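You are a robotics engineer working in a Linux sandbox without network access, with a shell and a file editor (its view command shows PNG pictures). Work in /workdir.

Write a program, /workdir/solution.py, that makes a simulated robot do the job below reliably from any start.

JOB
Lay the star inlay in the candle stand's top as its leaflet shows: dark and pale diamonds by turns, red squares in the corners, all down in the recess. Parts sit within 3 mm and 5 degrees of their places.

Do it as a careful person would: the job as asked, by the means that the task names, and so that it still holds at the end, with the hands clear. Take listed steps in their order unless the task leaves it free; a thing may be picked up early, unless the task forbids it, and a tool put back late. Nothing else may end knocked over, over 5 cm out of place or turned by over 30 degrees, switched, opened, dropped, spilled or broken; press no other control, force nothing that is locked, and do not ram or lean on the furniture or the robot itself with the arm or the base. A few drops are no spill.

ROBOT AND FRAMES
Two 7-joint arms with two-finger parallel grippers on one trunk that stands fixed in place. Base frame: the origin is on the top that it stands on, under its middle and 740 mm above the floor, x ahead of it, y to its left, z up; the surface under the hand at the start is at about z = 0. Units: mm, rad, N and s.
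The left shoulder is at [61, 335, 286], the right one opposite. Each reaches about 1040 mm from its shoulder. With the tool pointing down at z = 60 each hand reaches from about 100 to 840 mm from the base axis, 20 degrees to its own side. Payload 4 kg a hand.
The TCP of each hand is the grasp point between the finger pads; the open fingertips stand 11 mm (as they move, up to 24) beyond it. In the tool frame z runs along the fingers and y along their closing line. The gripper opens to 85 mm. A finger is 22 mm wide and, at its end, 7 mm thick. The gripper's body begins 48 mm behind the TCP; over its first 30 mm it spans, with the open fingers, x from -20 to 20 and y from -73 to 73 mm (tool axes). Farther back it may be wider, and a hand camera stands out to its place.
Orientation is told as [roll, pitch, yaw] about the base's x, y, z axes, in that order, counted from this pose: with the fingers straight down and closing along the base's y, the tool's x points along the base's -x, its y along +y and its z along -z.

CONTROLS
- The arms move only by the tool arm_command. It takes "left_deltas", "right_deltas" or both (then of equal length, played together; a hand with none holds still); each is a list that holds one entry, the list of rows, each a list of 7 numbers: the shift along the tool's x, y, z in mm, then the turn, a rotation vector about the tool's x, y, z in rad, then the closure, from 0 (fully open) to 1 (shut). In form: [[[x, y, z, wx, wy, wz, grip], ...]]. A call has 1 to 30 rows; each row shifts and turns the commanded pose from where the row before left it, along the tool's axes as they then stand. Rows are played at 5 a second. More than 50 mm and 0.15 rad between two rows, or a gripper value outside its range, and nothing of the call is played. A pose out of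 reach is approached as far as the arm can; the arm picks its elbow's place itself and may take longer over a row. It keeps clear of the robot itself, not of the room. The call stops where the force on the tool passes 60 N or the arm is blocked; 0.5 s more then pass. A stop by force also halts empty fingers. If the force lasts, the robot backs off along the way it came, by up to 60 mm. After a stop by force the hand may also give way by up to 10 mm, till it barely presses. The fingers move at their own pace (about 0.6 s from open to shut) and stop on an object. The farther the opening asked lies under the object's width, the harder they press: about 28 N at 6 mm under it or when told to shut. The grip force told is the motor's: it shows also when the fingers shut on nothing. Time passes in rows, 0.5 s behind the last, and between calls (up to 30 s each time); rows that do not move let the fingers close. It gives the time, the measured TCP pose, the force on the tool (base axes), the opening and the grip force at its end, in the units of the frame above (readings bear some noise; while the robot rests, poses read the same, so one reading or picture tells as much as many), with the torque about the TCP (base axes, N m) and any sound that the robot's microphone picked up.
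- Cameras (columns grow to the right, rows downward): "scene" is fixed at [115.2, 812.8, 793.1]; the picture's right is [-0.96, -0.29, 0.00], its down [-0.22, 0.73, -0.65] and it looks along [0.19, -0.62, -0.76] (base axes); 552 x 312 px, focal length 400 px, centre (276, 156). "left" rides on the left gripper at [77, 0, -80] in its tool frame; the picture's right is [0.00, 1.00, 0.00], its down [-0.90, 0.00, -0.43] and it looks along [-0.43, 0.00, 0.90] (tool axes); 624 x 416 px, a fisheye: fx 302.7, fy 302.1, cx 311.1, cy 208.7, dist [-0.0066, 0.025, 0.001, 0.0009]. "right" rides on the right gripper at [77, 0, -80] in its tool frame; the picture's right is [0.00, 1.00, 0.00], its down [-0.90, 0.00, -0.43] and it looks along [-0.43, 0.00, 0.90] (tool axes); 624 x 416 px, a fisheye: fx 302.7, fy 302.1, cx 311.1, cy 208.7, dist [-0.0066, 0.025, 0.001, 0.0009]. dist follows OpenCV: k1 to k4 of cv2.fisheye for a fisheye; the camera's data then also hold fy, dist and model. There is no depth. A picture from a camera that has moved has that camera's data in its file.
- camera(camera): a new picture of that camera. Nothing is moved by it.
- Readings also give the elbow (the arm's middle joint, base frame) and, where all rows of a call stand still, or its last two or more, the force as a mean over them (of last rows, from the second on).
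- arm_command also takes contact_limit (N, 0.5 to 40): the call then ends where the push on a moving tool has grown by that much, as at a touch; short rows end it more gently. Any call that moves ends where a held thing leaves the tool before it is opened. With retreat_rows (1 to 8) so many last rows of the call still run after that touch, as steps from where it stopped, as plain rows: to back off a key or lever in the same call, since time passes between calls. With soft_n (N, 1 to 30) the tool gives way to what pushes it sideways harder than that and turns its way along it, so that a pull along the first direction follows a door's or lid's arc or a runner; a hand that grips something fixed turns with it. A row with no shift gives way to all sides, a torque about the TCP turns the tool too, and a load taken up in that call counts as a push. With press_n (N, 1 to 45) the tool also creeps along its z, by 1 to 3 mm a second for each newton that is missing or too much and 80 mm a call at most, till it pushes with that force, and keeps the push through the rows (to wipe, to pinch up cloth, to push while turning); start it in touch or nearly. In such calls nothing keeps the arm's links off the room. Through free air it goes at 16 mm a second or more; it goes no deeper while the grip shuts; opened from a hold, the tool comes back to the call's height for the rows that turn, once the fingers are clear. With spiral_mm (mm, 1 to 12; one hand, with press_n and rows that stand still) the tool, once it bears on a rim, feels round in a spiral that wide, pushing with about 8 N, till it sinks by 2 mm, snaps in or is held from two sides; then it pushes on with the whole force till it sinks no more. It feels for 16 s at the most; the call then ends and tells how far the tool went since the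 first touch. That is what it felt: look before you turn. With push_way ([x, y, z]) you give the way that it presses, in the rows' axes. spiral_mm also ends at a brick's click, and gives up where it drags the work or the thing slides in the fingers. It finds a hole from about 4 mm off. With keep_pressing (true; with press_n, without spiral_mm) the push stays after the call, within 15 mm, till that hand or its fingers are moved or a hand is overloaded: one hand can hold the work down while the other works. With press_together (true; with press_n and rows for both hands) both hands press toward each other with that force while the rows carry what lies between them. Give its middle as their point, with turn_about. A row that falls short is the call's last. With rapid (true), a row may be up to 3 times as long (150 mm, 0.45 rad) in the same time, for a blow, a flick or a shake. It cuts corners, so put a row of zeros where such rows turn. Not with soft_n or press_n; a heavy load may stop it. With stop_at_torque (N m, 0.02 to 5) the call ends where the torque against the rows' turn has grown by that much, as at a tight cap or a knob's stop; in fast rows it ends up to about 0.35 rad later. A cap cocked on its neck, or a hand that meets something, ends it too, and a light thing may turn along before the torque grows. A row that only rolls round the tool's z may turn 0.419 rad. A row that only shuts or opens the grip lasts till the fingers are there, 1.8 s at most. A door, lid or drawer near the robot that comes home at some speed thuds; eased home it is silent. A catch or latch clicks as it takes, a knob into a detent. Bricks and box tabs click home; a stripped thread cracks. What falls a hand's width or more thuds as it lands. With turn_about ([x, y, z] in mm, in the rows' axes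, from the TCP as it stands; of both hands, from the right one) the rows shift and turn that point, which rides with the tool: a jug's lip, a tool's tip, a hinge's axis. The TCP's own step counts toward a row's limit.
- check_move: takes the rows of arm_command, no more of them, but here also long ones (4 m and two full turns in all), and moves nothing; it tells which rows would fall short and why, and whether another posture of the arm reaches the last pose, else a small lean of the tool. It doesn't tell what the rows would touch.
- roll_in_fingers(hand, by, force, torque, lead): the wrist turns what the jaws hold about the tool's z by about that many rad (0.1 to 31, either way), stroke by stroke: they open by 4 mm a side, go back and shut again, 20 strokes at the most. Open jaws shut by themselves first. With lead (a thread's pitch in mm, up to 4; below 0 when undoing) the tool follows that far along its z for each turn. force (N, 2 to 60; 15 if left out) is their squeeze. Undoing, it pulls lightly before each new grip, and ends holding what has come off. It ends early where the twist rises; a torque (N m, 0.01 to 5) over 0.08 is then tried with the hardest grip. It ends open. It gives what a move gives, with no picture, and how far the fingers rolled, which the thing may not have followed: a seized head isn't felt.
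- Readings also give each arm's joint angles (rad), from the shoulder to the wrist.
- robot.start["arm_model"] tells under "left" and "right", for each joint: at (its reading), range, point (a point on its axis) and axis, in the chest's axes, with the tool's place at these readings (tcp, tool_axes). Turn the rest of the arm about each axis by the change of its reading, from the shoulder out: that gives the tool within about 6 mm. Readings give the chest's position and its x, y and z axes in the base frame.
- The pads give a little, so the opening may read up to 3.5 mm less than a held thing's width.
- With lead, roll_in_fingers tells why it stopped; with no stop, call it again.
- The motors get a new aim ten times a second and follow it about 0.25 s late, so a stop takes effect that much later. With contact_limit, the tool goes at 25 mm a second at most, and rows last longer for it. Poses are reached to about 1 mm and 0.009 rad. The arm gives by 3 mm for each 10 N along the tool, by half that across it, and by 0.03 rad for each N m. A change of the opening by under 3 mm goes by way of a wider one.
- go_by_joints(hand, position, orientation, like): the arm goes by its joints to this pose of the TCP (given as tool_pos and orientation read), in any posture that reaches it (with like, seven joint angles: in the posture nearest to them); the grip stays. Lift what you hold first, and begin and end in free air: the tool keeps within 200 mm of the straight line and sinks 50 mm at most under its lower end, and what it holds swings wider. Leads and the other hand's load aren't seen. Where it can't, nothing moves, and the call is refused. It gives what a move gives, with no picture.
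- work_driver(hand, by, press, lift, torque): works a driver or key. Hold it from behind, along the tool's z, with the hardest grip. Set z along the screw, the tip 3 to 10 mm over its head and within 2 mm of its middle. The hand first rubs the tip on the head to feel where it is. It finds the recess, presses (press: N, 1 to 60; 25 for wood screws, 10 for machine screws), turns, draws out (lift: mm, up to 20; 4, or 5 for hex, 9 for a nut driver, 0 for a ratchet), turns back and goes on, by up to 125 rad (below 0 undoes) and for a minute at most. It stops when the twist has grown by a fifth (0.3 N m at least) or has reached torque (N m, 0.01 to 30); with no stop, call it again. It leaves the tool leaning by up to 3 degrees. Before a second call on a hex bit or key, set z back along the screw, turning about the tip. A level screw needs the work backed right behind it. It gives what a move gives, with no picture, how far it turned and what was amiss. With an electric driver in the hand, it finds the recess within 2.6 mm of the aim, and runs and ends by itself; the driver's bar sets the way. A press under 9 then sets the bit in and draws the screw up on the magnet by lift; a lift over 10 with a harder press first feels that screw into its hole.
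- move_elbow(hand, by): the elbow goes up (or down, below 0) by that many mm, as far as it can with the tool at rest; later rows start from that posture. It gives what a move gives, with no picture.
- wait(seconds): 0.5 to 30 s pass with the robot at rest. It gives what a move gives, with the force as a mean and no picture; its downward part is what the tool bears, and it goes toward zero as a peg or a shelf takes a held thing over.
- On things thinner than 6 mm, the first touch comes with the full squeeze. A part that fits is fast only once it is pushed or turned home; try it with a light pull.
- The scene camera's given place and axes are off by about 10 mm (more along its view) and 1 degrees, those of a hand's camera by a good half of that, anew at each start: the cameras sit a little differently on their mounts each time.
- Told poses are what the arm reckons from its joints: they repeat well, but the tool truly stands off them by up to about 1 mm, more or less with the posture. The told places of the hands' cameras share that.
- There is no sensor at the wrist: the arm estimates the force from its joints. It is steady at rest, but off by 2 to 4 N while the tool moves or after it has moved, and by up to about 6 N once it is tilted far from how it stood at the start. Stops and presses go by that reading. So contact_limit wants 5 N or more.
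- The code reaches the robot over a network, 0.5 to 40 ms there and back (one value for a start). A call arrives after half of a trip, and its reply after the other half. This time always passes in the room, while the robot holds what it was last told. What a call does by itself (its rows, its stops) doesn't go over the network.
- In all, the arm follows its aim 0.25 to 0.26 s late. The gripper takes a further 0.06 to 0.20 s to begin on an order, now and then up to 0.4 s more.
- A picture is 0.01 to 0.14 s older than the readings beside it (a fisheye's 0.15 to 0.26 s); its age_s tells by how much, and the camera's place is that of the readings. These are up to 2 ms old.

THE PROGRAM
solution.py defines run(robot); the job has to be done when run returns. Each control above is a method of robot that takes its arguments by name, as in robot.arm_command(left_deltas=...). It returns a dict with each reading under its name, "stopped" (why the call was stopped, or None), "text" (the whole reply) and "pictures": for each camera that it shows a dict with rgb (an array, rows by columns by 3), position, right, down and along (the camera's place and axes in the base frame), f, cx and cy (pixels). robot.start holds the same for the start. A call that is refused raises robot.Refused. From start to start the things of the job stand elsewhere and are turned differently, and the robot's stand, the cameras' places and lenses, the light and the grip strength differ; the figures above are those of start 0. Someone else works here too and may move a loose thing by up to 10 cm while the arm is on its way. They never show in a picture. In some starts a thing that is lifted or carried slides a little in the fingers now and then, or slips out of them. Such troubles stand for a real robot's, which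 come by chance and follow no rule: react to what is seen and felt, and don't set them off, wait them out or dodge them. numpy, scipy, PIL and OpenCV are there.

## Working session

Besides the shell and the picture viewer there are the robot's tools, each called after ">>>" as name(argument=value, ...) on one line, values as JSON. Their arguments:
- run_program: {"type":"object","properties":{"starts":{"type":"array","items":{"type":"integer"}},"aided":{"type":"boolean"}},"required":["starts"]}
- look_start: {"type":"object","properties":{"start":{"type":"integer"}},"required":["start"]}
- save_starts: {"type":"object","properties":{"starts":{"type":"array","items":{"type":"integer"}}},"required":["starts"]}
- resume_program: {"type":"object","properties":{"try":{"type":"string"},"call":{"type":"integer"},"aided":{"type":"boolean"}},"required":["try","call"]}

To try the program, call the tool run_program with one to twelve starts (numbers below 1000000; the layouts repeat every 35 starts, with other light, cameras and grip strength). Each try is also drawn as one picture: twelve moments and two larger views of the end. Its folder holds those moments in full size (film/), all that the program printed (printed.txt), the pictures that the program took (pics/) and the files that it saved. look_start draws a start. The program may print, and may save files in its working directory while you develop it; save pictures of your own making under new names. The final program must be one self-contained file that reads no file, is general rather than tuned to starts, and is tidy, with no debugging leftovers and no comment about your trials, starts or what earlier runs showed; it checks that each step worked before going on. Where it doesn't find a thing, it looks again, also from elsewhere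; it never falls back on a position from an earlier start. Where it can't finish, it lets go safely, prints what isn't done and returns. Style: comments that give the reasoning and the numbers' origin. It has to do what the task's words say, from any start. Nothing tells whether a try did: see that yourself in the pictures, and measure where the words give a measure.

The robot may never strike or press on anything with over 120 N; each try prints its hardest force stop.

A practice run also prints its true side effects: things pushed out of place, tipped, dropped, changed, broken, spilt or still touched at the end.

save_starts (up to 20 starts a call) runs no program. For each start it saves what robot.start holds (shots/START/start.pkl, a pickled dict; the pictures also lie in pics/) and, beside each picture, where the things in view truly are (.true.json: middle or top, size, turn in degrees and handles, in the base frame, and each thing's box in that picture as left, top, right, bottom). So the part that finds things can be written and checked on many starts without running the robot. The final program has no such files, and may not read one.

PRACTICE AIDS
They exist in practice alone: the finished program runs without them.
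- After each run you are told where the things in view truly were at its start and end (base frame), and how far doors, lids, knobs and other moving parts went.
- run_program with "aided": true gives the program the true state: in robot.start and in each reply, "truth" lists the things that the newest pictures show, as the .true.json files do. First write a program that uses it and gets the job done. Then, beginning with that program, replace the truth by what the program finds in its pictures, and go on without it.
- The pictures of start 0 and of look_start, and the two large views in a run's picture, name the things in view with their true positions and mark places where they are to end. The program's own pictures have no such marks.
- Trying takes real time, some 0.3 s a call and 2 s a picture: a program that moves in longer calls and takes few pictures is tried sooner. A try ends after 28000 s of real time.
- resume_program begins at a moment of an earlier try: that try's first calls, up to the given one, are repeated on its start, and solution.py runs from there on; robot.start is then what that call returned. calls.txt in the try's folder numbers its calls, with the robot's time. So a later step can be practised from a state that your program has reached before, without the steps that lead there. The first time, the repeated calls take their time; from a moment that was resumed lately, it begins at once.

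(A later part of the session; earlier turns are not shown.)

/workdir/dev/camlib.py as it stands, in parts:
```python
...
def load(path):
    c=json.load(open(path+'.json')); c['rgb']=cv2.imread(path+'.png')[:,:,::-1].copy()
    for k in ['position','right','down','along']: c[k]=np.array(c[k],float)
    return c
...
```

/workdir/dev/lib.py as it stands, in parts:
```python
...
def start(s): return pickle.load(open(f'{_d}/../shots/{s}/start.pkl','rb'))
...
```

```bash
cd /workdir; cat dev/src/b_vision.py
```

```text
# --------------------------------------------------------------------------------------
# Seeing
# --------------------------------------------------------------------------------------

# A tone is (log green, log red/green, log blue/green) less the same of the bench's green
# top, which takes out each camera's brightness and colour cast. Each surface has its mean
# tone and the spread that covers its grain, its side faces and the arms' shadows.
TONES = {"bench": ((-0.15, 0.0, 0.0), (0.65, 0.075, 0.09)),
         "pad": ((-0.75, 0.11, 0.15), (0.45, 0.13, 0.12)),
         "rim": ((0.15, 0.43, -0.58), (0.6, 0.15, 0.23)),
         "red": ((-0.65, 0.98, -0.2), (0.8, 0.33, 0.3)),
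         "dark": ((-0.75, 0.4, -0.12), (0.52, 0.17, 0.2)),
         "pale": ((0.5, 0.16, -0.05), (0.5, 0.085, 0.11))}


def tone_of(rgb):
    logs = np.log(np.maximum(rgb, 0) + 4)
    return np.stack([logs[..., 1], logs[..., 0] - logs[..., 1], logs[..., 2] - logs[..., 1]], -1)


def likeness(tone, surface):
    """Near 1 within the surface's spread, falling to 0 soon beyond it."""
    mean, spread = TONES[surface]
    return 1 / (1 + (((tone - np.float32(mean)) / np.float32(spread)) ** 2).sum(-1) ** 3)


def fingertip(opening):
    """How far the fingertips stand beyond the TCP. They swing on 57 mm links, and that
    arc joins the told 24 mm (shut) and 11 mm (open)."""
    return -32.85 + np.sqrt(57.15 ** 2 - (opening / 2 - 5.87) ** 2)


def hand_blocks(opening):
    """The hand as its own camera sees it: pads, their holders, links and body."""
    tip = fingertip(opening)
    blocks = [(block(22, 75, 60), pose((0, 0, -42)))]
    for side in (-1, 1):
        y = side * opening / 2
        blocks += [(block(11, 3.5, 40), pose((0, y + side * 3.5, tip))),
                   (block(12, 8, 40), pose((0, y + side * 8, tip - 9))),
                   (block(15, 20, 40), pose((0, y + side * 20, tip - 36))),
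                   (block(21, 36, 40), pose((0, side * (opening / 5 + 30), tip - 44)))]
    return blocks


class Lens:
    """A camera's optics and its place on its mount; calibration corrects both."""

    def __init__(self, picture, mount):
        self.told = np.array([picture["f"], picture.get("fy", picture["f"]),
                              picture["cx"], picture["cy"]])
        self.dist = picture.get("dist")
        self.told_mount = mount
        self.bench_tone = np.float32([4.7, -0.11, -0.1])    # grey-green, till it is seen
        self.correct(np.zeros(10))

    def correct(self, change):
        """change: the mount's step, then focal scale, centre shift and extra distortion."""
        self.change = np.array(change)
        self.mount = nudged(self.told_mount, self.change[:6])
        self.focal = self.told[:2] * (1 + self.change[6])
        self.centre = self.told[2:] + self.change[7:9]

    def pixels(self, points):
        """Where points, given in the camera's axes, fall in the picture."""
        if self.dist is None:
            scale = 1 / np.maximum(points[..., 2], 1e-3)
        else:
            radius = np.hypot(points[..., 0], points[..., 1]) + 1e-9
            angle = np.arctan2(radius, points[..., 2])
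            k, a = self.dist, angle * angle
            bend = k[0] + self.change[9] + a * (k[1] + a * (k[2] + a * k[3]))
            scale = angle * (1 + a * bend) / radius
        return points[..., :2] * scale[..., None] * self.focal + self.centre


def told_camera_pose(picture):
    axes = np.array([picture["right"], picture["down"], picture["along"]], float).T
    return pose(picture["position"], Rotation.from_matrix(axes).as_matrix())


class View:
    """One picture, with the pose of the tool that carried the camera."""

    def __init__(self, picture, lens, opening=None):
        self.lens = lens
        self.tool = told_camera_pose(picture) @ inverse(lens.told_mount)
        self.rgb = np.asarray(picture["rgb"], np.float32)
        self.size = np.array(self.rgb.shape[1::-1])
        self.hand = [] if opening is None else [(shape, self.tool @ T)
                                                for shape, T in hand_blocks(opening)]
        # The bench is the only large green thing, so the greenish pixels' median is its tone.
        tone = tone_of(cv2.GaussianBlur(self.rgb, (0, 0), 1.0))
        green = (tone[..., 1] + tone[..., 2] < -0.12) & (tone[..., 1] < 0.02) & (tone[..., 0] > 4)
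        if green.mean() > 0.05:
            lens.bench_tone = np.median(tone[green], 0)
        self.bench_tone = lens.bench_tone
        self.tone = tone - self.bench_tone

    @property
    def camera(self):
        return self.tool @ self.lens.mount

    def project(self, points):
        return self.lens.pixels(carry(inverse(self.camera), points))

    def in_frame(self, pixels, border=4):
        # The fisheye's image circle ends about 335 px from the centre.
        return (((pixels >= border) & (pixels <= self.size - 1 - border)).all(-1)
                & (length(pixels - self.size / 2) < 325))

    def sees(self, points, others=()):
        seen = self.in_frame(self.project(points))
        for shape, T in self.hand + list(others):
            seen &= ~shape.hides(T, self.camera[:3, 3], points, grow=1.0)
        return seen

    def covered(self, bodies):
        """The mask of the pixels that these prisms cover."""
        mask = np.zeros(self.rgb.shape[:2], np.uint8)
        for shape, T in bodies:
            lower, upper = (carry(T, shape.outline(8, z=z)[0]) for z in (-shape.height, 0))
            local = carry(inverse(self.camera), np.vstack([lower, (lower + upper) / 2, upper]))
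            local = local[local[:, 2] > 0.25 * length(local)]
            if len(local) > 2:
                hull = cv2.convexHull(np.int32(np.round(self.lens.pixels(local))))
                cv2.fillConvexPoly(mask, hull, 1)
        return mask > 0

    def sample(self, image, pixels):
        grid = np.float32(pixels).reshape(len(pixels), -1, 2)
        values = cv2.remap(image, grid[..., 0], grid[..., 1], cv2.INTER_LINEAR)
        return values.reshape(pixels.shape[:-1] + image.shape[2:])


class Edges:
    """Points on a body's edges (own frame), with the direction in which its colour ends."""

    def __init__(self, surface, points, normals):
        self.surface, self.points, self.normals = surface, points, normals

    def where(self, keep):
        return Edges(self.surface, self.points[keep], self.normals[keep])


def part_edges(view, kind, T, others):
    """A part's visible edges: those of its top, and the lower ones of the sides in view."""
    upper, normals = SHAPE[kind].outline(6, 0.14)
    lower = upper - THICKNESS * UP
    facing = ((carry(inverse(T), view.camera[:3, 3]) - upper) * normals).sum(1) > 0
    # A side that shows as a sliver blurs its two edges into one; neither is used then.
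    _, across = edge_pixels(view, Edges(kind, upper, normals), T)
    wide = np.abs(((view.project(carry(T, lower)) - view.project(carry(T, upper))) * across).sum(1)) > 3
    edges = Edges(kind, np.vstack([upper[~facing | wide], lower[facing & wide]]),
                  np.vstack([normals[~facing | wide], normals[facing & wide]]))
    return edges.where(view.sees(carry(T, edges.points), others))


def top_edges(view, T, others):
    """The visible edges of the top's face: the recess's rim and the outer outline."""
    inner, outer = outline_points(RECESS, 5, 0.14), TOP.outline(9, 0.08)
    # Where an outer side is in view, it is the same wood and shows no clear edge.
    away = ((carry(inverse(T), view.camera[:3, 3]) - outer[0]) * outer[1]).sum(1) < 0
    edges = Edges("rim", np.vstack([inner[0], outer[0][away]]),
                  np.vstack([-inner[1], outer[1][away]]))
    return edges.where(view.sees(carry(T, edges.points), others))


def edge_pixels(view, edges, T):
    """The edge points in the picture, and the unit normals of their edges there."""
    at = view.project(carry(T, edges.points))
    along = unit(view.project(carry(T, edges.points + np.cross(UP, edges.normals))) - at)
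    across = np.c_[along[:, 1], -along[:, 0]]
    outward = view.project(carry(T, edges.points + edges.normals)) - at
    return at, across * np.sign((across * outward).sum(1))[:, None]


PROFILE_STEP = 0.5                          # px between the samples across an edge


def edge_strengths(view, edges, at, across, reach):
    """For offsets across each edge: the colour gradient, where the body's colour lies
    just inside it. Seven samples along the edge average the grain away."""
    pad = 8
    count = int(reach / PROFILE_STEP) + pad
    offsets = PROFILE_STEP * np.arange(-count, count + 1)
    along = np.c_[-across[:, 1], across[:, 0]]
    pixels = (at[:, None, None] + across[:, None, None] * offsets[:, None, None]
              + along[:, None, None] * np.linspace(-3, 3, 7)[:, None])
    profile = view.sample(view.rgb, pixels).mean(2)
    slope = length(ndimage.gaussian_filter1d(profile, 1.5, axis=1, order=1)) / PROFILE_STEP
    inside = likeness(tone_of(profile) - view.bench_tone, edges.surface)
    inside = np.maximum(np.roll(inside, 3, 1), np.roll(inside, 5, 1))
    return offsets[pad:-pad], slope[:, pad:-pad], inside[:, pad:-pad]


def find_edges(view, edges, T, reach):
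    """The nearest clear edge to each predicted one, to a fraction of a pixel, and its weight."""
    at, across = edge_pixels(view, edges, T)
    offsets, slope, inside = edge_strengths(view, edges, at, across, reach + PROFILE_STEP)
    left, middle, right = slope[:, :-2], slope[:, 1:-1], slope[:, 2:]
    clear = inside[:, 1:-1] * middle / (middle + 8) * ((middle >= left) & (middle > right))
    best = (clear * np.exp(-(offsets[1:-1] / reach) ** 2)).argmax(1)
    pick = np.arange(len(at)), best
    bend = np.minimum(left[pick] - 2 * middle[pick] + right[pick], -1e-6)
    offset = offsets[best + 1] + PROFILE_STEP * np.clip((left[pick] - right[pick]) / (2 * bend), -1, 1)
    return at + across * offset[:, None], across, np.where(clear[pick] > 0.15, clear[pick], 0)


def edge_jacobian(view, edges, T, across):
    """How far each edge moves across itself (px) for a unit nudge of the body."""
    at = view.project(carry(T, edges.points))
    sizes = np.array([0.1, 0.1, 0.1, 1e-3, 1e-3, 1e-3])
    moved = [view.project(carry(nudged(T, step), edges.points)) for step in np.diag(sizes)]
    return ((np.array(moved) - at) * across).sum(-1).T / sizes


def search_pose(view, edges, T, shift, swing):
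    """The best of a grid of flat nudges, so that the fit starts on the right edges."""
    at, across = edge_pixels(view, edges, T)
    J = edge_jacobian(view, edges, T, across)[:, [0, 1, 5]]
    spans = np.array([shift, shift, swing])
    counts = np.minimum(np.ceil(np.abs(J).max(0) * spans / 1.2), 12).astype(int)
    steps = np.array(list(itertools.product(
        *[np.linspace(-s, s, 2 * n + 1) for s, n in zip(spans, counts)])))
    moves = J @ steps.T
    offsets, slope, inside = edge_strengths(view, edges, at, across, np.abs(moves).max() + 1)
    strength = ndimage.gaussian_filter1d(inside * slope ** 2 / (slope ** 2 + 15 ** 2), 1.5, axis=1)
    index = np.round((moves - offsets[0]) / PROFILE_STEP).astype(int)
    score = np.take_along_axis(strength, index, 1).mean(0) - 0.01 * ((steps / spans) ** 2).sum(1)
    x, y, yaw = steps[score.argmax()]
    return T @ flat_pose(x, y, 0, yaw)


EDGE_NOISE = 0.8            # px; generous, as the errors along one edge are not independent


class Fit:
    """A fitted pose, its standard deviations and the share of its edges that agree."""

    def __init__(self, T, spread=np.full(6, np.inf), support=0.0, count=0):
        self.T, self.spread, self.support, self.count = T, spread, support, count

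    def good(self, support=0.6, within=1.0):
        return self.support >= support and self.count >= 8 and self.spread[:2].max() < within


def fit_pose(view, edges_at, guess, doubt, shift=0.0, swing=0.0):
    """Fits a body to its edges in the picture. doubt holds the guess's six standard
    deviations; shift and swing are the reach of a first coarse search."""
    T, prior = guess, np.diag(1 / np.array(doubt) ** 2)
    edges = edges_at(T)
    if shift and len(edges.points) >= 6:
        T = search_pose(view, edges, T, shift, swing)
    for reach in (4.0, 3.0, 2.0, 1.5):
        edges = edges_at(T)
        if len(edges.points) < 6:
            return Fit(guess)
        found, across, clear = find_edges(view, edges, T, reach)
        J = edge_jacobian(view, edges, T, across)
        for _ in range(4):
            miss = ((found - view.project(carry(T, edges.points))) * across).sum(1)
            weight = clear / (1 + (miss / (0.4 * reach)) ** 2) / EDGE_NOISE ** 2
            normal = J.T @ (J * weight[:, None]) + prior
            T = nudged(T, np.linalg.solve(
                normal, J.T @ (weight * miss) - prior @ step_between(guess, T)))
    agree = (clear > 0) & (np.abs(miss) < 1.0)
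    return Fit(T, np.sqrt(np.diag(np.linalg.inv(normal))), agree.mean(), agree.sum())


def fit_part(view, kind, guess, doubt, others=(), shift=0.0, swing=0.0):
    return fit_pose(view, lambda T: part_edges(view, kind, T, others), guess, doubt, shift, swing)


def fit_top(view, guess, doubt, others=(), shift=0.0, swing=0.0):
    return fit_pose(view, lambda T: top_edges(view, T, others), guess, doubt, shift, swing)


class Plan:
    """A picture redrawn as seen from straight above, for a given height of each place."""

    def __init__(self, view, middle, half, cell, height):
        steps = cell * np.arange(-int(half / cell), int(half / cell) + 1)
        xy = np.stack(np.meshgrid(middle[0] + steps, middle[1] + steps, indexing="ij"), -1)
        self.cell = cell
        self.points = np.dstack([xy, np.broadcast_to(height(xy), xy.shape[:2])])
        pixels = view.project(self.points)
        hand = view.sample(np.float32(view.covered(view.hand)), pixels) > 0
        self.seen = np.float32(view.in_frame(pixels, 1) & ~hand)
        self.tone = view.sample(view.tone, pixels)

    def map_of(self, surface):
        return likeness(self.tone, surface) * self.seen

    def stencil(self, radius, yaw):
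        """The cells within a radius, in the frame of a body that is turned by yaw."""
        steps = self.cell * np.arange(-int(radius / self.cell), int(radius / self.cell) + 1)
        return np.stack(np.meshgrid(steps, steps, indexing="ij"), -1) @ turn(yaw * UP)[:2, :2]

    @staticmethod
    def mean(values, stencil):
        return cv2.filter2D(values, -1, np.float32(stencil / stencil.sum()),
                            borderType=cv2.BORDER_CONSTANT)


def spot_top(view):
    """A score and a rough pose for the top: its ring of yellow wood, with bench or pad
    round it (the leaflet's drawings of it have paper round them)."""
    plan = Plan(view, (300, 200), 700, 5.0, lambda xy: RIM_HEIGHT)
    rim, ground = plan.map_of("rim"), plan.map_of("bench") + plan.map_of("pad")
    best = 0.0, None
    for yaw in np.radians(np.arange(-45, 45, 3.0)):
        cells = plan.stencil(175, yaw)
        out, sunk = TOP.outside(cells), inside_recess(cells)
        score = ((plan.mean(rim, (out < 0) & (sunk < 0)) - 0.6 * plan.mean(rim, sunk > 0)
                  - plan.mean(rim, (out > 0) & (out < 25)))
                 * np.minimum(1, 2.5 * plan.mean(ground, (out > 10) & (out < 30))))
        at = np.unravel_index(score.argmax(), score.shape)
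        if score[at] > best[0]:
            best = score[at], flat_pose(*plan.points[at], yaw)
    return best


def spot_parts(view, top, kinds, least=0.55):
    """Rough poses of parts: patches of a part's colour and outline, on the top or with
    bench round them. The plan is drawn at half a part's height over whatever it lies on."""
    def on_top(xy):
        return TOP.outside((xy - top[:2, 3]) @ top[:2, :2]) < 0

    eye = view.camera[:3, 3]
    # Beyond 55 degrees from straight down the sides blur the outline too much.
    plan = Plan(view, eye, min(1.45 * eye[2], 520), 2.0,
                lambda xy: THICKNESS / 2 + RIM_HEIGHT * on_top(xy))
    ground = np.minimum(1, plan.map_of("bench") + plan.map_of("pad") + on_top(plan.points[..., :2]))
    spots = []
    for kind in kinds:
        shape, colour = SHAPE[kind], plan.map_of(kind)
        yaws = np.arange(0, shape.period, np.pi / 24)
        scores = []
        for yaw in yaws:
            out = shape.outside(plan.stencil(52, yaw))
            scores.append(plan.mean(colour, out < -1) - plan.mean(colour, (out > 3) & (out < 9)))
        radius = length(plan.stencil(52, 0))
        score = np.max(scores, 0) * (plan.mean(ground, (radius > 36) & (radius < 50)) > 0.45)
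        peaks = (score > least) & (score == ndimage.maximum_filter(score, 13))
        for i, j in zip(*np.nonzero(peaks)):
            yaw = yaws[np.argmax([s[i, j] for s in scores])]
            spots.append((kind, flat_pose(*(plan.points[i, j] + THICKNESS / 2 * UP), yaw)))
    return spots
```

```bash
cd /workdir; cat dev/lib.py dev/explib.py dev/t5.py; cat dev/summ2.py; cat shots/0/pics/000_scene.true.json | head -c 3000
```

```text
import glob,os,json,pickle,sys,time
_d=os.path.dirname(os.path.abspath(__file__))
for _f in sorted(glob.glob(_d+'/src/*.py')):
    exec(compile(open(_f).read(),_f,'exec'))
np.set_printoptions(suppress=True,linewidth=200,precision=2)
KIND={'walnut diamond':'dark','holly diamond':'pale','padauk square':'red'}
def truth(s):
    th={}
    for c in ['scene','left','right']:
        for t in json.load(open(f'{_d}/../shots/{s}/pics/000_{c}.true.json'))['things']: th[(t['name'],tuple(t['centre']))]=t
    th=list(th.values())
    top=[flat_pose(*t['centre'][:2],24,np.radians(t['yaw'])) for t in th if t['name']=='candle stand top'][0]
    return top,[(KIND[t['name']],flat_pose(*t['centre'][:2],13,np.radians(t['yaw']))) for t in th if t['name'] in KIND],th
def start(s): return pickle.load(open(f'{_d}/../shots/{s}/start.pkl','rb'))
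def rd(st,h): return pose(st[h+'_tool_pos'],Rotation.from_euler('xyz',st[h+'_orientation']).as_matrix()@TOOL_DOWN)
def start_views(s):
    st=start(s);out={}
    for h in ['left','right']:
        p=st['pictures'][h];out[h]=View(p,Lens(p,inverse(rd(st,h))@told_camera_pose(p)),85)
    p=st['pictures']['scene'];out['scene']=View(p,Lens(p,np.eye(4)))
    return out
def draw(view,bodies=(),edges=(),sc=2,im=None):
    if im is None: im=cv2.resize(view.rgb.astype(np.uint8),None,fx=sc,fy=sc,interpolation=cv2.INTER_CUBIC)
    f=lambda u:np.int32(((u+.5)*sc-.5)*16)
    for shape,T,col in bodies:
        c=shape if isinstance(shape,np.ndarray) else shape.corners
        cv2.polylines(im,[f(view.project(carry(T,outline_points(c,8)[0])))],True,col,1,cv2.LINE_AA,4)
    for e,T in edges:
        if not len(e.points): continue
        at,ac=edge_pixels(view,e,T);fo,_,cl=find_edges(view,e,T,2)
        for a,b,c in zip(at,fo,cl):
            ok=c>0 and length(a-b)<1
            cv2.circle(im,tuple(f(a)),20,(0,255,0) if ok else (255,0,255),-1,cv2.LINE_AA,4)
            if not ok and c>0: cv2.line(im,tuple(f(a)),tuple(f(b)),(255,0,255),1,cv2.LINE_AA,4)
    return im
def save(ims,name='a',cols=2):
    h=max(i.shape[0] for i in ims);w=max(i.shape[1] for i in ims);rows=-(-len(ims)//cols)
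    M=np.zeros((rows*h,cols*w,3),np.uint8)
    for k,i in enumerate(ims): M[k//cols*h:k//cols*h+i.shape[0],k%cols*w:k%cols*w+i.shape[1]]=i if i.ndim==3 else i[...,None]
    cv2.imwrite(f'{_d}/../view/{name}.png',M[:,:,::-1])
import numpy as np, time, pickle
from scipy.spatial.transform import Rotation as Rot
np.set_printoptions(suppress=True,linewidth=200)
R0=np.diag([-1.,1,-1])
def rpy2R(o): return Rot.from_euler('xyz',o).as_matrix()@R0
def R2rpy(R): return Rot.from_matrix(R@R0).as_euler('xyz')
class B:
    def __init__(s,robot):
        s.r=robot; s.last=robot.start; s.grip={'left':0.,'right':0.}
        s.cmd={h:s.pose(h) for h in s.grip}; s.log=[]
    def pose(s,h): return np.array(s.last[h+'_tool_pos']),rpy2R(s.last[h+'_orientation'])
    def rows(s,h,p,R,step=40,ang=0.14,grip=None):
        p0,Ra=s.cmd[h]
        rv=Rot.from_matrix(Ra.T@R).as_rotvec()
        n=int(max(1,np.ceil(np.linalg.norm(np.array(p)-p0)/step),np.ceil(np.linalg.norm(rv)/ang)))
        g=s.grip[h] if grip is None else grip
        s.grip[h]=g
        out=[];Rc=Ra
        for i in range(n):
            out.append([*map(float,Rc.T@(np.array(p)-p0)/n),*map(float,rv/n),g])
            Rc=Rc@Rot.from_rotvec(rv/n).as_matrix()
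        s.cmd[h]=(np.array(p,float),R)
        return out
    def rep(s,h,tag=''):
        l=s.last;p,R=s.cmd[h];q,Q=s.pose(h)
        print(tag,h[0],np.round(p,1),'err',np.round(q-p,1),np.round(1000*Rot.from_matrix(Q@R.T).as_rotvec()).astype(int),'q',l[h+'_joint angles'],'F',l[h+'_force'],'w',l[h+'_width'],l[h+'_finger_force'],l['stopped'] or '','t',l['t'])
    def move(s,h,p,o,step=40,grip=None,hold=0,**kw):
        R=rpy2R(o) if np.size(o)==3 else o
        rows=s.rows(h,p,R,step,grip=grip)
        rows+=[[0,0,0,0,0,0,s.grip[h]]]*hold
        for i in range(0,len(rows),30):
            s.last=s.r.arm_command(**{h+'_deltas':[rows[i:i+30]]},**kw)
        s.rep(h)
        if s.last['stopped']: s.cmd[h]=(s.pose(h)[0],R)
        return s.last
    def wait(s,h,t=0.5):
        s.last=s.r.wait(seconds=t); s.rep(h,'wait')
    def pic(s,h):
        c=s.r.camera(camera=h)['pictures'][h]; s.log.append((h,{k:v for k,v in s.last.items() if k not in('pictures',)},c)); return c
from lib import *
for s in range(40):
    top,parts,_=truth(s);V=start_views(s);line='%2d '%s
    for h,v in V.items():
        t=time.time();sc,T=spot_top(v);t=time.time()-t
        if T is None: line+=f'| {h[0]} none ';continue
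        line+='| %s %.2f d%4.0f a%3.0f '%(h[0],sc,length(T[:2,3]-top[:2,3]),np.degrees(wrap(yaw_of(T)-yaw_of(top),np.pi/2)))
        if h=='scene': continue
        t=time.time();sp=spot_parts(v,top,SHAPE);t=time.time()-t
        vis=[(k,P) for k,P in parts if v.sees(carry(P,SHAPE[k].vertices())).all() and length(P[:2,3]-v.camera[:2,3])<1.3*v.camera[2,3]]
        ok=0;fp=[]
        got=[]
        for k,P in sp:
            f=fit_part(v,k,P,[8,8,3,.02,.02,.2],shift=5,swing=.12)
            d=min(length(f.T[:2,3]-Q[:2,3]) for kk,Q in parts if kk==k)
            if f.good(0.5,3):
                if d<20: got.append((k,f.T))
                else: fp.append((k,f.T[:2,3],f.support))
        miss=[(k,P[:2,3]) for k,P in vis if not any(kk==k and length(P[:2,3]-Q[:2,3])<20 for kk,Q in got)]
        line+=f' sp{len(sp)} got{len(got)} miss{miss} fp{fp} '
    print(line)
print(t)
import json,pickle,glob
import numpy as np
for s in range(40):
    th={}
    for c in ['scene','left','right']:
        for t in json.load(open(f'shots/{s}/pics/000_{c}.true.json'))['things']:
            th[(t['name'],tuple(t.get('centre',t.get('top',[]))))]=t
    top=[t for t in th.values() if t['name']=='candle stand top'][0]
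    print(s,'top',top['centre'][:2],top['yaw'],top['tilt'],' '.join('%s(%d,%d,%d)'%(t['name'][0],*t['centre'][:2],t['yaw']) for t in th.values() if 'diamond' in t['name'] or 'square' in t['name']))
    for t in th.values():
        if 'size' not in t: print('   ',t)
{"time_s": 0.0, "things": [{"name": "candle stand top", "centre": [340.0, 195.0, 14.0], "size": [230.0, 230.0, 21.0], "yaw": -90.0, "tilt": 0, "foot_top_z": [3.0, 24.0], "box": [201, 118, 309, 204]}, {"name": "walnut diamond", "centre": [86.0, 440.0, 7.0], "size": [76.0, 32.0, 13.0], "yaw": -177.0, "tilt": 0, "foot_top_z": [0.0, 13.0], "box": [315, 266, 352, 282]}, {"name": "holly diamond", "centre": [195.0, 386.0, 7.0], "size": [76.0, 32.0, 13.0], "yaw": 145.0, "tilt": 0, "foot_top_z": [0.0, 13.0], "box": [280, 225, 302, 251]}, {"name": "walnut diamond", "centre": [325.0, 421.0, 7.0], "size": [76.0, 32.0, 13.0], "yaw": 149.0, "tilt": 0, "foot_top_z": [0.0, 13.0], "box": [219, 222, 240, 248]}, {"name": "holly diamond", "centre": [309.0, 510.0, 7.0], "size": [76.0, 32.0, 13.0], "yaw": -159.0, "tilt": 0, "foot_top_z": [0.0, 13.0], "box": [204, 265, 239, 281]}, {"name": "walnut diamond", "centre": [173.0, 85.0, 7.0], "size": [76.0, 32.0, 13.0], "yaw": -83.0, "tilt": 0, "foot_top_z": [0.0, 13.0], "box": [323, 133, 335, 156]}, {"name": "holly diamond", "centre": [245.0, -61.0, 7.0], "size": [76.0, 32.0, 13.0], "yaw": 23.0, "tilt": 0, "foot_top_z": [0.0, 13.0], "box": [303, 99, 329, 109]}, {"name": "walnut diamond", "centre": [367.0, -88.0, 7.0], "size": [76.0, 32.0, 13.0], "yaw": -90.0, "tilt": 0, "foot_top_z": [0.0, 13.0], "box": [274, 80, 284, 98]}, {"name": "holly diamond", "centre": [324.0, 27.0, 7.0], "size": [76.0, 32.0, 13.0], "yaw": 2.0, "tilt": 0, "foot_top_z": [0.0, 13.0], "box": [268, 112, 295, 122]}, {"name":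 "padauk square", "centre": [547.0, 468.0, 7.0], "size": [41.0, 41.0, 13.0], "yaw": -170.0, "tilt": 0, "foot_top_z": [0.0, 13.0]}, {"name": "padauk square", "centre": [439.0, 394.0, 7.0], "size": [41.0, 41.0, 13.0], "yaw": 50.0, "tilt": 0, "foot_top_z": [0.0, 13.0], "box": [175, 200, 200, 223]}, {"name": "padauk square", "centre": [468.0, 27.0, 7.0], "size": [41.0, 41.0, 13.0], "yaw": -76.0, "tilt": 0, "foot_top_z": [0.0, 13.0], "box": [226, 100, 242, 113]}, {"name": "padauk square", "centre": [430.0, -56.0, 7.0], "size": [41.0, 41.0, 13.0], "yaw": -62.0, "tilt": 0, "foot_top_z": [0.0, 13.0], "box": [248, 85, 264, 98]}, {"name": "inlay leaflet", "centre": [616.0, 141.0, 133.0], "size": [420.0, 193.0, 265.0], "yaw": -91.0, "tilt": 0, "foot_top_z": [0.0, 265.0], "box": [92, 0, 231, 189]}, {"name": "retaining ring", "centre": [347.0, -165.0, 12.0], "size": [44.0, 44.0, 24.0], "yaw": -90.0, "tilt": 0, "foot_top_z": [0.0, 24.0], "box": [285, 67, 300, 81]}, {"name": "fluid nozzle", "centre": [273.0, -135.0, 11.0], "size": [19.0, 22.0, 22.0], "yaw": -90.0, "tilt": 0, "foot_top_z": [0.0, 23.0], "box": [309, 82, 316, 90]}]}
```

View /workdir/start0/pics/000_scene.png

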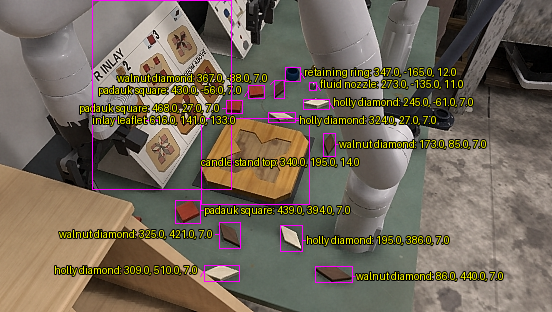

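View /workdir/start0/pics/000_right.png

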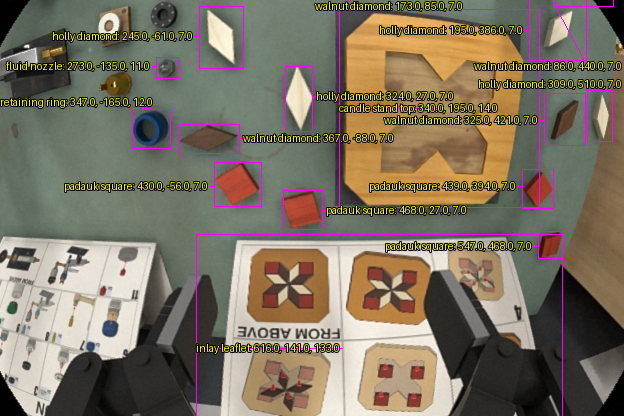

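```bash
cd /workdir; python3 dev/summ2.py | head -40; python3 - <<'E'
import pickle,json
st=pickle.load(open('shots/0/start.pkl','rb'))
print(st.keys())
print(json.dumps(st['arm_model'])[:3000])
E
ls runs/*/pics | head -120
```

```text
0 top [340.0, 195.0] -90.0 0 w(86,440,-177) h(195,386,145) w(325,421,149) h(309,510,-159) w(173,85,-83) h(245,-61,23) w(367,-88,-90) h(324,27,2) p(547,468,-170) p(439,394,50) p(468,27,-76) p(430,-56,-62)
1 top [256.0, 205.0] 168.0 0 w(153,402,-89) h(271,380,-176) w(365,397,-47) h(390,479,-7) w(201,27,9) h(138,-86,-120) w(263,-59,163) h(355,21,167) p(541,492,24) p(456,416,103) p(474,-8,-97) p(399,-44,-88)
2 top [340.0, 195.0] -90.0 0 w(233,450,6) h(164,379,34) w(348,413,96) h(411,496,-104) w(118,31,-1) h(205,-38,-175) w(305,-74,20) h(304,20,170) p(521,469,-153) p(434,399,-78) p(453,26,155) p(490,-119,-7)
3 top [213.0, 144.0] -172.0 0 w(130,413,-13) h(212,331,-44) w(306,327,13) h(347,436,-5) w(166,-89,14) h(1,-103,-133) w(291,-118,3) h(309,-44,18) p(487,418,-117) p(400,344,161) p(398,-29,7) p(413,-149,65)
4 top [370.0, 510.0] -171.0 0 w(116,724,-166) h(123,569,-97) w(365,694,9) h(334,764,-31) w(114,426,97) h(135,243,-56) w(284,260,40) h(380,263,115) p(488,757,-97) p(464,689,-85) p(467,290,20) p(499,151,-37)
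5 top [333.0, 493.0] -91.0 0 w(165,715,-179) h(148,638,59) w(303,690,174) h(378,773,133) w(161,436,51) h(286,234,125) w(387,264,88) h(306,316,1) p(496,752,154) p(409,691,-69) p(452,318,-89) p(447,212,-10)
6 top [374.0, 186.0] -87.0 0 w(150,425,-98) h(244,373,-7) w(342,394,-4) h(394,487,-7) w(70,123,-95) h(258,-47,136) w(462,-112,144) h(369,16,-11) p(584,467,100) p(468,421,-102) p(453,26,-99) p(456,-37,-96)
7 top [224.0, 501.0] 88.0 0 w(66,627,97) h(256,717,-12) w(361,662,8) h(389,751,70) w(231,279,-7) h(136,226,179) w(348,222,77) h(370,299,4) p(487,753,59) p(466,663,-90) p(459,294,93) p(443,157,-29)
8 top [286.0, 514.0] 87.0 0 w(219,717,120) h(75,631,25) w(316,693,121) h(311,818,21) w(166,341,-14) h(222,222,169) w(432,196,-67) h(315,297,-10) p(441,793,145) p(434,716,-28) p(455,315,-62) p(538,201,-125)
9 top [226.0, 564.0] -91.0 0 w(7,702,-149) h(154,738,-164) w(306,723,-5) h(269,800,52) w(30,497,-98) h(294,249,6) w(337,329,-166) h(212,349,21) p(373,840,-86) p(411,772,-111) p(422,310,-20) p(389,239,104)
10 top [243.0, 209.0] -4.0 0 w(148,495,-168) h(171,371,10) w(303,376,-22) h(380,463,-57) w(208,-38,-2) h(229,-87,0) w(366,-73,18) h(332,27,76) p(469,451,159) p(442,380,-99) p(401,26,42) p(514,-132,2)
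11 top [319.0, 131.0] -177.0 0 w(272,421,105) h(191,302,18) w(321,326,-8) h(362,410,-94) w(248,-41,12) h(261,-114,-18) w(364,-133,89) h(361,-29,-12) p(527,381,-43) p(437,299,14) p(432,-96,5) p(523,-172,98)
12 top [340.0, 495.0] -90.0 0 w(101,625,32) h(225,661,3) w(362,693,8) h(383,761,2) w(173,336,121) h(268,266,-49) w(364,220,54) h(384,303,12) p(546,763,-127) p(467,716,-64) p(479,253,-80) p(505,170,-12)
13 top [340.0, 495.0] -90.0 0 w(90,710,-90) h(302,754,-110) w(347,675,-5) h(416,762,57) w(168,293,73) h(263,236,105) w(353,255,-143) h(378,340,-166) p(520,787,-62) p(451,655,64) p(470,303,-148) p(433,130,68)
14 top [290.0, 145.0] -90.0 0 w(170,417,-131) h(168,324,96) w(278,331,-12) h(291,458,-71) w(180,-4,-2) h(179,-64,-13) w(362,-125,131) h(277,-50,5) p(387,424,43) p(408,335,-112) p(391,-38,94) p(447,-157,104)
15 top [340.0, 495.0] -90.0 0 w(100,662,-115) h(243,689,-150) w(354,673,19) h(344,777,78) w(94,407,180) h(188,242,-15) w(416,235,-5) h(309,308,8) p(521,786,-113) p(467,718,-93) p(457,306,-17) p(428,127,135)
16 top [263.0, 144.0] 177.0 0 w(172,389,-13) h(207,318,-12) w(303,315,-164) h(265,421,121) w(224,-29,-24) h(209,-115,-21) w(309,-120,-6) h(319,-44,135) p(368,409,60) p(396,341,-95) p(401,-29,-84) p(445,-204,-171)
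17 top [290.0, 545.0] -90.0 0 w(61,747,-80) h(255,745,-121) w(340,737,106) h(236,861,-171) w(34,448,-121) h(212,289,-20) w(305,271,85) h(253,368,-159) p(406,833,46) p(421,713,-103) p(380,361,-11) p(370,264,-104)
18 top [340.0, 195.0] -90.0 0 w(154,405,80) h(238,384,50) w(327,365,0) h(331,456,46) w(237,-18,14) h(115,-6,28) w(445,-170,40) h(397,-36,-93) p(514,476,-69) p(448,395,51) p(482,14,-25) p(460,-62,47)
19 top [340.0, 195.0] -90.0 0 w(156,457,117) h(195,379,-7) w(380,379,-5) h(284,468,3) w(258,11,-4) h(148,43,91) w(331,-32,86) h(419,24,5) p(425,475,-108) p(460,413,-179) p(438,-46,-79) p(427,-171,137)
20 top [290.0, 145.0] -90.0 0 w(280,439,164) h(74,208,177) w(336,348,142) h(233,354,37) w(83,89,37) h(137,-97,-1) w(266,-121,36) h(296,-43,-7) p(445,419,-124) p(415,314,4) p(379,-45,-83) p(565,-115,-26)
21 top [239.0, 496.0] 85.0 0 w(74,709,-130) h(243,718,-21) w(348,681,137) h(290,786,169) w(215,327,178) h(185,230,-30) w(337,224,5) h(322,328,4) p(457,748,80) p(439,660,-88) p(439,283,177) p(490,161,-140)
22 top [343.0, 201.0] -90.0 0 w(138,433,90) h(164,340,10) w(344,369,-19) h(342,450,37) w(179,32,164) h(220,-61,20) w(381,-69,27) h(372,23,2) p(568,470,120) p(429,435,-154) p(461,10,-79) p(475,-83,3)
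23 top [340.0, 195.0] -90.0 0 w(161,437,16) h(268,396,1) w(401,357,6) h(353,486,-173) w(253,-7,3) h(241,-71,-164) w(350,-100,-178) h(366,-2,-3) p(614,496,137) p(430,416,-95) p(450,-34,149) p(540,-122,151)
24 top [340.0, 195.0] -90.0 0 w(244,409,6) h(154,271,-93) w(367,390,177) h(361,475,-104) w(136,95,168) h(274,-71,106) w(213,-6,-93) h(376,4,-12) p(514,475,84) p(449,379,-100) p(463,-16,-162) p(471,-159,34)
25 top [290.0, 545.0] -90.0 0 w(173,840,-142) h(92,669,159) w(262,731,18) h(425,836,-176) w(50,496,-113) h(209,297,-50) w(324,268,-13) h(263,380,1) p(520,816,-37) p(393,712,113) p(419,393,8) p(425,282,-4)
26 top [340.0, 195.0] -90.0 0 w(33,434,68) h(278,399,-25) w(389,461,145) h(285,509,-36) w(179,1,-9) h(234,-58,179) w(323,-63,-54) h(304,24,-12) p(504,454,-87) p(468,375,-107) p(474,16,-23) p(525,-94,72)
27 top [295.0, 136.0] -89.0 0 w(155,422,-97) h(152,326,-119) w(325,328,3) h(315,393,12) w(108,-55,70) h(245,-121,-86) w(415,-152,171) h(305,-69,112) p(464,431,-64) p(419,333,48) p(372,-92,-94) p(512,-141,-34)
28 top [340.0, 195.0] -90.0 0 w(145,365,79) h(86,226,81) w(332,374,7) h(354,440,-7) w(148,48,6) h(256,-57,1) w(465,-119,38) h(329,45,2) p(442,478,-76) p(456,411,8) p(473,27,1) p(342,-28,35)
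29 top [350.0, 192.0] -90.0 0 w(137,404,-83) h(257,393,-19) w(369,361,2) h(344,476,-175) w(230,8,2) h(226,-64,-6) w(452,-92,85) h(347,-13,-34) p(449,462,173) p(450,387,112) p(458,10,-48) p(537,-141,-6)
30 top [284.0, 443.0] -88.0 0 w(29,608,-27) h(204,628,-10) w(303,642,-1) h(290,720,66) w(207,272,9) h(87,239,-21) w(286,183,58) h(309,282,0) p(408,736,6) p(409,657,-93) p(405,273,-88) p(369,200,110)
31 top [293.0, 538.0] -88.0 0 w(102,735,179) h(74,662,15) w(323,721,-11) h(267,821,-152) w(34,432,93) h(226,287,-52) w(365,235,-81) h(328,354,169) p(485,813,51) p(414,721,-68) p(421,350,18) p(466,231,-31)
32 top [290.0, 545.0] -90.0 0 w(56,738,41) h(97,606,177) w(277,758,57) h(137,732,-102) w(80,436,56) h(177,285,151) w(277,282,21) h(200,363,-168) p(353,812,-5) p(404,722,-90) p(347,371,-92) p(362,238,-171)
33 top [290.0, 445.0] -90.0 0 w(52,558,53) h(196,654,50) w(303,648,-22) h(318,712,-173) w(69,407,-5) h(89,195,23) w(287,174,-79) h(287,267,-135) p(479,706,22) p(407,657,-78) p(391,202,-168) p(462,127,-123)
    {'name': 'right pull-out support', 'centre': [349.0, 862.0, -54.0], 'handles': [[122.0, 862.0, -50.0]], 'moves': 'slides', 'axis': [-1.0, 0.0, 0.0], 'now': 0.0, 'shut_open': [0.0, 260.0]}
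34 top [289.0, 554.0] -92.0 0 w(89,784,-19) h(108,714,-166) w(326,735,3) h(216,755,-2) w(39,452,-178) h(199,278,1) w(401,257,-16) h(264,360,-168) p(407,800,180) p(417,731,-103) p(400,356,19) p(486,253,152)
35 top [340.0, 195.0] -90.0 0 w(86,440,-177) h(195,386,145) w(325,421,149) h(309,510,-159) w(173,85,-83) h(245,-61,23) w(367,-88,-90) h(324,27,2) p(547,468,-170) p(439,394,50) p(468,27,-76) p(430,-56,-62)
36 top [256.0, 205.0] 168.0 0 w(153,402,-89) h(271,380,-176) w(365,397,-47) h(390,479,-7) w(201,27,9) h(138,-86,-120) w(263,-59,163) h(355,21,167) p(541,492,24) p(456,416,103) p(474,-8,-97) p(399,-44,-88)
37 top [340.0, 195.0] -90.0 0 w(233,450,6) h(164,379,34) w(348,413,96) h(411,496,-104) w(118,31,-1) h(205,-38,-175) w(305,-74,20) h(304,20,170) p(521,469,-153) p(434,399,-78) p(453,26,155) p(490,-119,-7)
38 top [213.0, 144.0] -172.0 0 w(130,413,-13) h(212,331,-44) w(306,327,13) h(347,436,-5) w(166,-89,14) h(1,-103,-133) w(291,-118,3) h(309,-44,18) p(487,418,-117) p(400,344,161) p(398,-29,7) p(413,-149,65)
dict_keys(['stopped', 'text', 't', 'left_tool_pos', 'left_orientation', 'left_force', 'left_ft_torque', 'left_width', 'left_finger_force', 'left_joint angles', 'left_elbow', 'right_tool_pos', 'right_orientation', 'right_force', 'right_ft_torque', 'right_width', 'right_finger_force', 'right_joint angles', 'right_elbow', 'chest position', 'chest axes', 'pictures', 'arm_model'])
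{"left": {"at": [0.12182, 0.47421, 0.75259, 1.50692, -0.33126, 1.28788, -2.47331], "range": [[-3.05433, 3.05433], [-2.19911, 2.19911], [-3.05433, 3.05433], [0.03491, 2.53073], [-3.05433, 3.05433], [-2.04204, 2.04204], [-3.05433, 3.05433]], "point": [[60.0, 330.0, -128.3], [60.7, 335.3, 0.0], [156.8, 330.0, 187.2], [255.4, 313.2, 372.4], [416.1, 432.1, 312.9], [496.2, 495.0, 283.7], [496.8, 495.1, 116.2]], "axis": [[0.0, 0.0, -1.0], [0.1216, 0.9926, 0.0], [0.4532, -0.0555, 0.8897], [-0.5149, 0.7984, 0.3121], [0.7551, 0.5948, -0.2759], [-0.6189, 0.7855, -0.0005], [0.003, 0.0017, -1.0]], "slides": [false, false, false, false, false, false, false], "tcp": [497.2, 495.4, -25.8], "tool_axes": [[-1.0, 0.0009, -0.003], [0.0009, 1.0, 0.0017], [0.003, 0.0017, -1.0]]}, "right": {"at": [0.87005, 0.44331, 0.00332, 1.34862, -0.00157, 1.34862, 2.27364], "range": [[-3.05433, 3.05433], [-2.19911, 2.19911], [-3.05433, 3.05433], [0.03491, 2.53073], [-3.05433, 3.05433], [-2.04204, 2.04204], [-3.05433, 3.05433]], "point": [[60.0, -330.0, -128.3], [64.1, -333.5, 0.0], [127.2, -268.6, 190.1], [180.5, -195.5, 380.1], [307.2, -36.4, 334.4], [374.0, 42.5, 311.2], [374.0, 42.8, 143.7]], "axis": [[0.0, 0.0, 1.0], [-0.7644, 0.6448, 0.0], [-0.2766, -0.3279, -0.9033], [-0.7625, 0.647, -0.0014], [-0.6315, -0.7437, 0.2193], [-0.7623, 0.6473, 0.0001], [-0.0005, -0.0009, 1.0]], "slides": [false, false, false, false, false, false, false], "tcp": [374.0, 42.9, 1.7], "tool_axes": [[-1.0, 0.0011, -0.0005], [0.0011, 1.0, 0.0009], [0.0005, 0.0009, -1.0]]}}
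runs/003_start0/pics:
000_left.json
000_left.png
000_right.json
000_right.png
000_scene.json
000_scene.png
002_right.json
002_right.png
004_right.json
004_right.png
006_right.json
006_right.png
009_right.json
009_right.png
011_right.json
011_right.png
013_right.json
013_right.png
015_right.json
015_right.png
020_right.json
020_right.png

runs/004_start0/pics:
000_left.json
000_left.png
000_right.json
000_right.png
000_scene.json
000_scene.png

runs/005_start0/pics:
000_left.json
000_left.png
000_right.json
000_right.png
000_scene.json
000_scene.png

runs/006_start0/pics:
000_left.json
000_left.png
000_right.json
000_right.png
000_scene.json
000_scene.png

runs/007_start0/pics:
000_left.json
000_left.png
000_right.json
000_right.png
000_scene.json
000_scene.png
005_left.json
005_left.png
007_left.json
007_left.png
010_left.json
010_left.png
013_left.json
013_left.png
017_right.json
017_right.png
```

```bash
cd /workdir; cat dev/e3.py; cut -c1-110 runs/005_start0/printed.txt | head -70; cat dev/e4.py; cut -c1-110 runs/006_start0/printed.txt | head -70
```

```text
def run(robot):
    b=B(robot);h='right'
    rec=[]
    b.rep=lambda h,tag='': rec.append(np.r_[b.cmd[h][0],R2rpy(b.cmd[h][1]),b.last[h+'_tool_pos'],b.last[h+'_orientation'],b.last[h+'_joint angles'],b.last[h+'_force']])
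    for yaw in [0,0.5]:
        p=np.array([340,195,100.])
        b.move(h,p,[0,0,yaw],hold=3)
        for ax in range(3):
            for i in list(range(1,26))+list(range(24,-1,-1)):
                q=p.copy();q[ax]+=0.2*i
                b.move(h,q,[0,0,yaw])
    for ax in range(3):
        for i in list(range(1,16))+list(range(14,-1,-1)):
            o=np.array([0,0,yaw]);o[ax]+=0.002*i
            b.move(h,p,o)
    np.save('rec.npy',np.array(rec))
def run(robot):
    b=B(robot);h='right'
    b.move(h,[340,195,100],[0,0,0],hold=3)
    for ax in range(3):
        for i in range(1,9):
            q=np.array([340,195,100.]);q[ax]+=0.25*i
            t=time.time()
            b.last=robot.go_by_joints(hand=h,position=list(q),orientation=[0,0,0.002*i],like=b.last[h+'_joint angles'])
            b.cmd[h]=(q,rpy2R([0,0,0.002*i])); b.rep(h,'J%.1f'%(time.time()-t))
    print(b.last['text'][-300:])
    b.wait(h)
    b.move(h,b.cmd[h][0],b.cmd[h][1])
    for i in range(8): b.move(h,b.cmd[h][0]+[0.25,0,0],b.cmd[h][1],soft_n=20)
    for i in range(8): b.move(h,b.cmd[h][0]+[0.25,0,0],b.cmd[h][1],contact_limit=10)
 r [340. 195. 100.] err [-0.4  0.4  0. ] [ 1  0 -2] q [1.073, 0.86, -0.012, 1.21, 0.01, 1.07, 2.054] F [1.6, -
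J0.8 r [340.2 195.  100. ] err [ 0.6 -0.1  0.4] [ 0  0 -4] q [1.058, 0.862, -0.038, 1.208, 0.033, 1.072, 2.04]
J0.8 r [340.5 195.  100. ] err [-0.5  0.2 -0.7] [0 0 3] q [1.04, 0.864, -0.077, 1.208, 0.068, 1.07, 2.026] F [
J0.8 r [340.8 195.  100. ] err [-0.4  0.2 -0.6] [0 0 1] q [1.025, 0.867, -0.11, 1.206, 0.094, 1.073, 2.007] F 
J0.7 r [341. 195. 100.] err [0.3 0.3 0.3] [ 0  0 -1] q [1.023, 0.867, -0.11, 1.203, 0.094, 1.075, 2.009] F [1.
J1.2 r [341.2 195.  100. ] err [0.1 0.4 0.3] [ 2  0 -3] q [1.023, 0.867, -0.11, 1.203, 0.094, 1.075, 2.009] F 
J0.6 r [341.5 195.  100. ] err [-0.2  0.4  0.2] [ 0  0 -5] q [1.023, 0.867, -0.11, 1.203, 0.094, 1.075, 2.009]
J0.8 r [341.8 195.  100. ] err [-0.4  0.3  0.2] [0 0 2] q [1.021, 0.867, -0.112, 1.203, 0.096, 1.075, 2.018] F
J0.6 r [342. 195. 100.] err [-0.7  0.3  0.2] [0 0 0] q [1.023, 0.867, -0.112, 1.203, 0.096, 1.075, 2.018] F [1
J0.7 r [340.  195.2 100. ] err [ 0.  -0.4  0.1] [ 0  0 -2] q [1.025, 0.866, -0.108, 1.21, 0.094, 1.072, 2.0] F
J0.7 r [340.  195.5 100. ] err [-0.6  0.2  0.3] [ 0  0 -4] q [1.026, 0.866, -0.108, 1.204, 0.094, 1.075, 2.0] 
J0.7 r [340.  195.8 100. ] err [-0.6 -0.2  0.1] [0 0 3] q [1.025, 0.867, -0.112, 1.204, 0.096, 1.075, 2.009] F
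J1.0 r [340. 196. 100.] err [-0.6 -0.4  0.1] [0 0 1] q [1.025, 0.867, -0.112, 1.204, 0.096, 1.075, 2.007] F [1
J1.4 r [340.  196.2 100. ] err [-0.6 -0.7  0.2] [ 0  0 -1] q [1.025, 0.867, -0.112, 1.204, 0.096, 1.075, 2.007
J1.0 r [340.  196.5 100. ] err [0.2 0.4 0.1] [ 0  0 -3] q [1.026, 0.871, -0.112, 1.197, 0.096, 1.079, 2.007] F
J0.8 r [340.  196.8 100. ] err [0.2 0.1 0.1] [ 0  0 -5] q [1.025, 0.871, -0.112, 1.199, 0.096, 1.079, 2.007] F
J0.7 r [340. 197. 100.] err [ 0.2 -0.2  0.2] [0 0 1] q [1.025, 0.871, -0.113, 1.199, 0.098, 1.079, 2.016] F [1
J0.6 r [340.  195.  100.2] err [-0.3 -0.2  0.8] [0 0 0] q [1.025, 0.866, -0.11, 1.206, 0.094, 1.075, 2.002] F 
J0.6 r [340.  195.  100.5] err [-0.2 -0.1  0.3] [0 0 0] q [1.025, 0.866, -0.112, 1.206, 0.096, 1.075, 2.004] F
J0.8 r [340.  195.  100.8] err [-0.2 -0.2  0. ] [ 0  0 -2] q [1.025, 0.866, -0.112, 1.206, 0.096, 1.075, 2.004
J0.7 r [340. 195. 101.] err [-0.2 -0.2 -0.2] [ 0  0 -4] q [1.025, 0.866, -0.112, 1.206, 0.096, 1.075, 2.004] F
J1.2 r [340.  195.  101.2] err [ 0.  -0.2  0.2] [0 0 2] q [1.023, 0.864, -0.113, 1.204, 0.098, 1.077, 2.011] F
J0.9 r [340.  195.  101.5] err [ 0.  -0.1  0.1] [0 0 0] q [1.023, 0.864, -0.113, 1.204, 0.098, 1.079, 2.011] F
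J0.8 r [340.  195.  101.8] err [ 0.  -0.2 -0.2] [ 0  0 -2] q [1.023, 0.864, -0.113, 1.204, 0.098, 1.079, 2.011
J0.7 r [340. 195. 102.] err [ 0.  -0.2 -0.5] [ 0  0 -4] q [1.023, 0.864, -0.113, 1.204, 0.098, 1.079, 2.011] F
: [1.9, -1.0, 2.1]
right_ft_torque: [0.2, 0.26, 0.03]
right_width: 85.1
right_finger_force: 0.1
right_joint angles: [1.023, 0.864, -0.113, 1.204, 0.098, 1.079, 2.011]
right_elbow: [231.1, -59.9, 559.1]
chest position: [0.1, -0.1, 285.9]
chest axes: [[1.0, 0.0, 0.0], [0.0, 1.0, 0.0], [0.0, 0.0, 1.0]]
wait r [340. 195. 102.] err [ 0.  -0.2 -0.5] [ 0  0 -4] q [1.023, 0.864, -0.113, 1.204, 0.098, 1.079, 2.011] F
 r [340. 195. 102.] err [ 0.  -0.2 -0.5] [ 0  0 -4] q [1.023, 0.864, -0.113, 1.204, 0.098, 1.079, 2.011] F [2.
 r [340.2 195.  102. ] err [-0.2 -0.2 -0.5] [ 0  0 -4] q [1.023, 0.864, -0.113, 1.204, 0.098, 1.079, 2.011] F 
 r [340.5 195.  102. ] err [-0.5 -0.1 -0.5] [ 0  0 -4] q [1.023, 0.864, -0.113, 1.204, 0.098, 1.079, 2.011] F 
 r [340.8 195.  102. ] err [ 0.2  0.2 -0.4] [ 0  0 -4] q [1.021, 0.866, -0.113, 1.201, 0.098, 1.08, 2.012] F [
 r [341. 195. 102.] err [-0.2  0.1 -0.6] [ 0  0 -4] q [1.021, 0.866, -0.113, 1.201, 0.098, 1.08, 2.012] F [0.9
 r [341.2 195.  102. ] err [-0.4  0.1 -0.4] [ 0  0 -4] q [1.021, 0.866, -0.113, 1.201, 0.098, 1.08, 2.012] F [
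 r [341.5 195.  102. ] err [-0.6  0.1 -0.5] [ 0  0 -4] q [1.021, 0.866, -0.113, 1.201, 0.098, 1.08, 2.012] F [
 r [341.8 195.  102. ] err [-0.9  0.1 -0.5] [ 0  0 -4] q [1.021, 0.866, -0.113, 1.201, 0.098, 1.08, 2.012] F [
 r [342. 195. 102.] err [-0.1  0.5 -0.1] [ 0  0 -4] q [1.021, 0.867, -0.113, 1.197, 0.098, 1.082, 2.012] F [1.
 r [342.2 195.  102. ] err [-0.6 -0.2  0. ] [ 0  0 -4] q [1.019, 0.866, -0.113, 1.203, 0.098, 1.08, 2.012] F [
 r [342.5 195.  102. ] err [-0.9 -0.3 -0.1] [ 0  0 -4] q [1.019, 0.866, -0.113, 1.203, 0.098, 1.08, 2.012] F [
 r [342.8 195.  102. ] err [-0.1  0.1 -0.3] [ 0  0 -4] q [1.018, 0.867, -0.115, 1.199, 0.098, 1.082, 2.014] F 
 r [343. 195. 102.] err [-0.4  0.  -0.4] [ 0  0 -4] q [1.019, 0.867, -0.115, 1.199, 0.098, 1.082, 2.014] F [1.
 r [343.2 195.  102. ] err [-0.6  0.1 -0.3] [ 0  0 -4] q [1.019, 0.867, -0.115, 1.199, 0.098, 1.082, 2.014] F 
 r [343.5 195.  102. ] err [-0.9  0.  -0.3] [ 0  0 -4] q [1.019, 0.867, -0.113, 1.199, 0.098, 1.082, 2.014] F 
 r [343.8 195.  102. ] err [-1.1  0.  -0.3] [ 0  0 -4] q [1.019, 0.867, -0.113, 1.199, 0.098, 1.082, 2.014] F 
 r [344. 195. 102.] err [-0.4  0.2 -0.1] [ 0  0 -4] q [1.018, 0.869, -0.115, 1.196, 0.098, 1.084, 2.016] F [1.
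```

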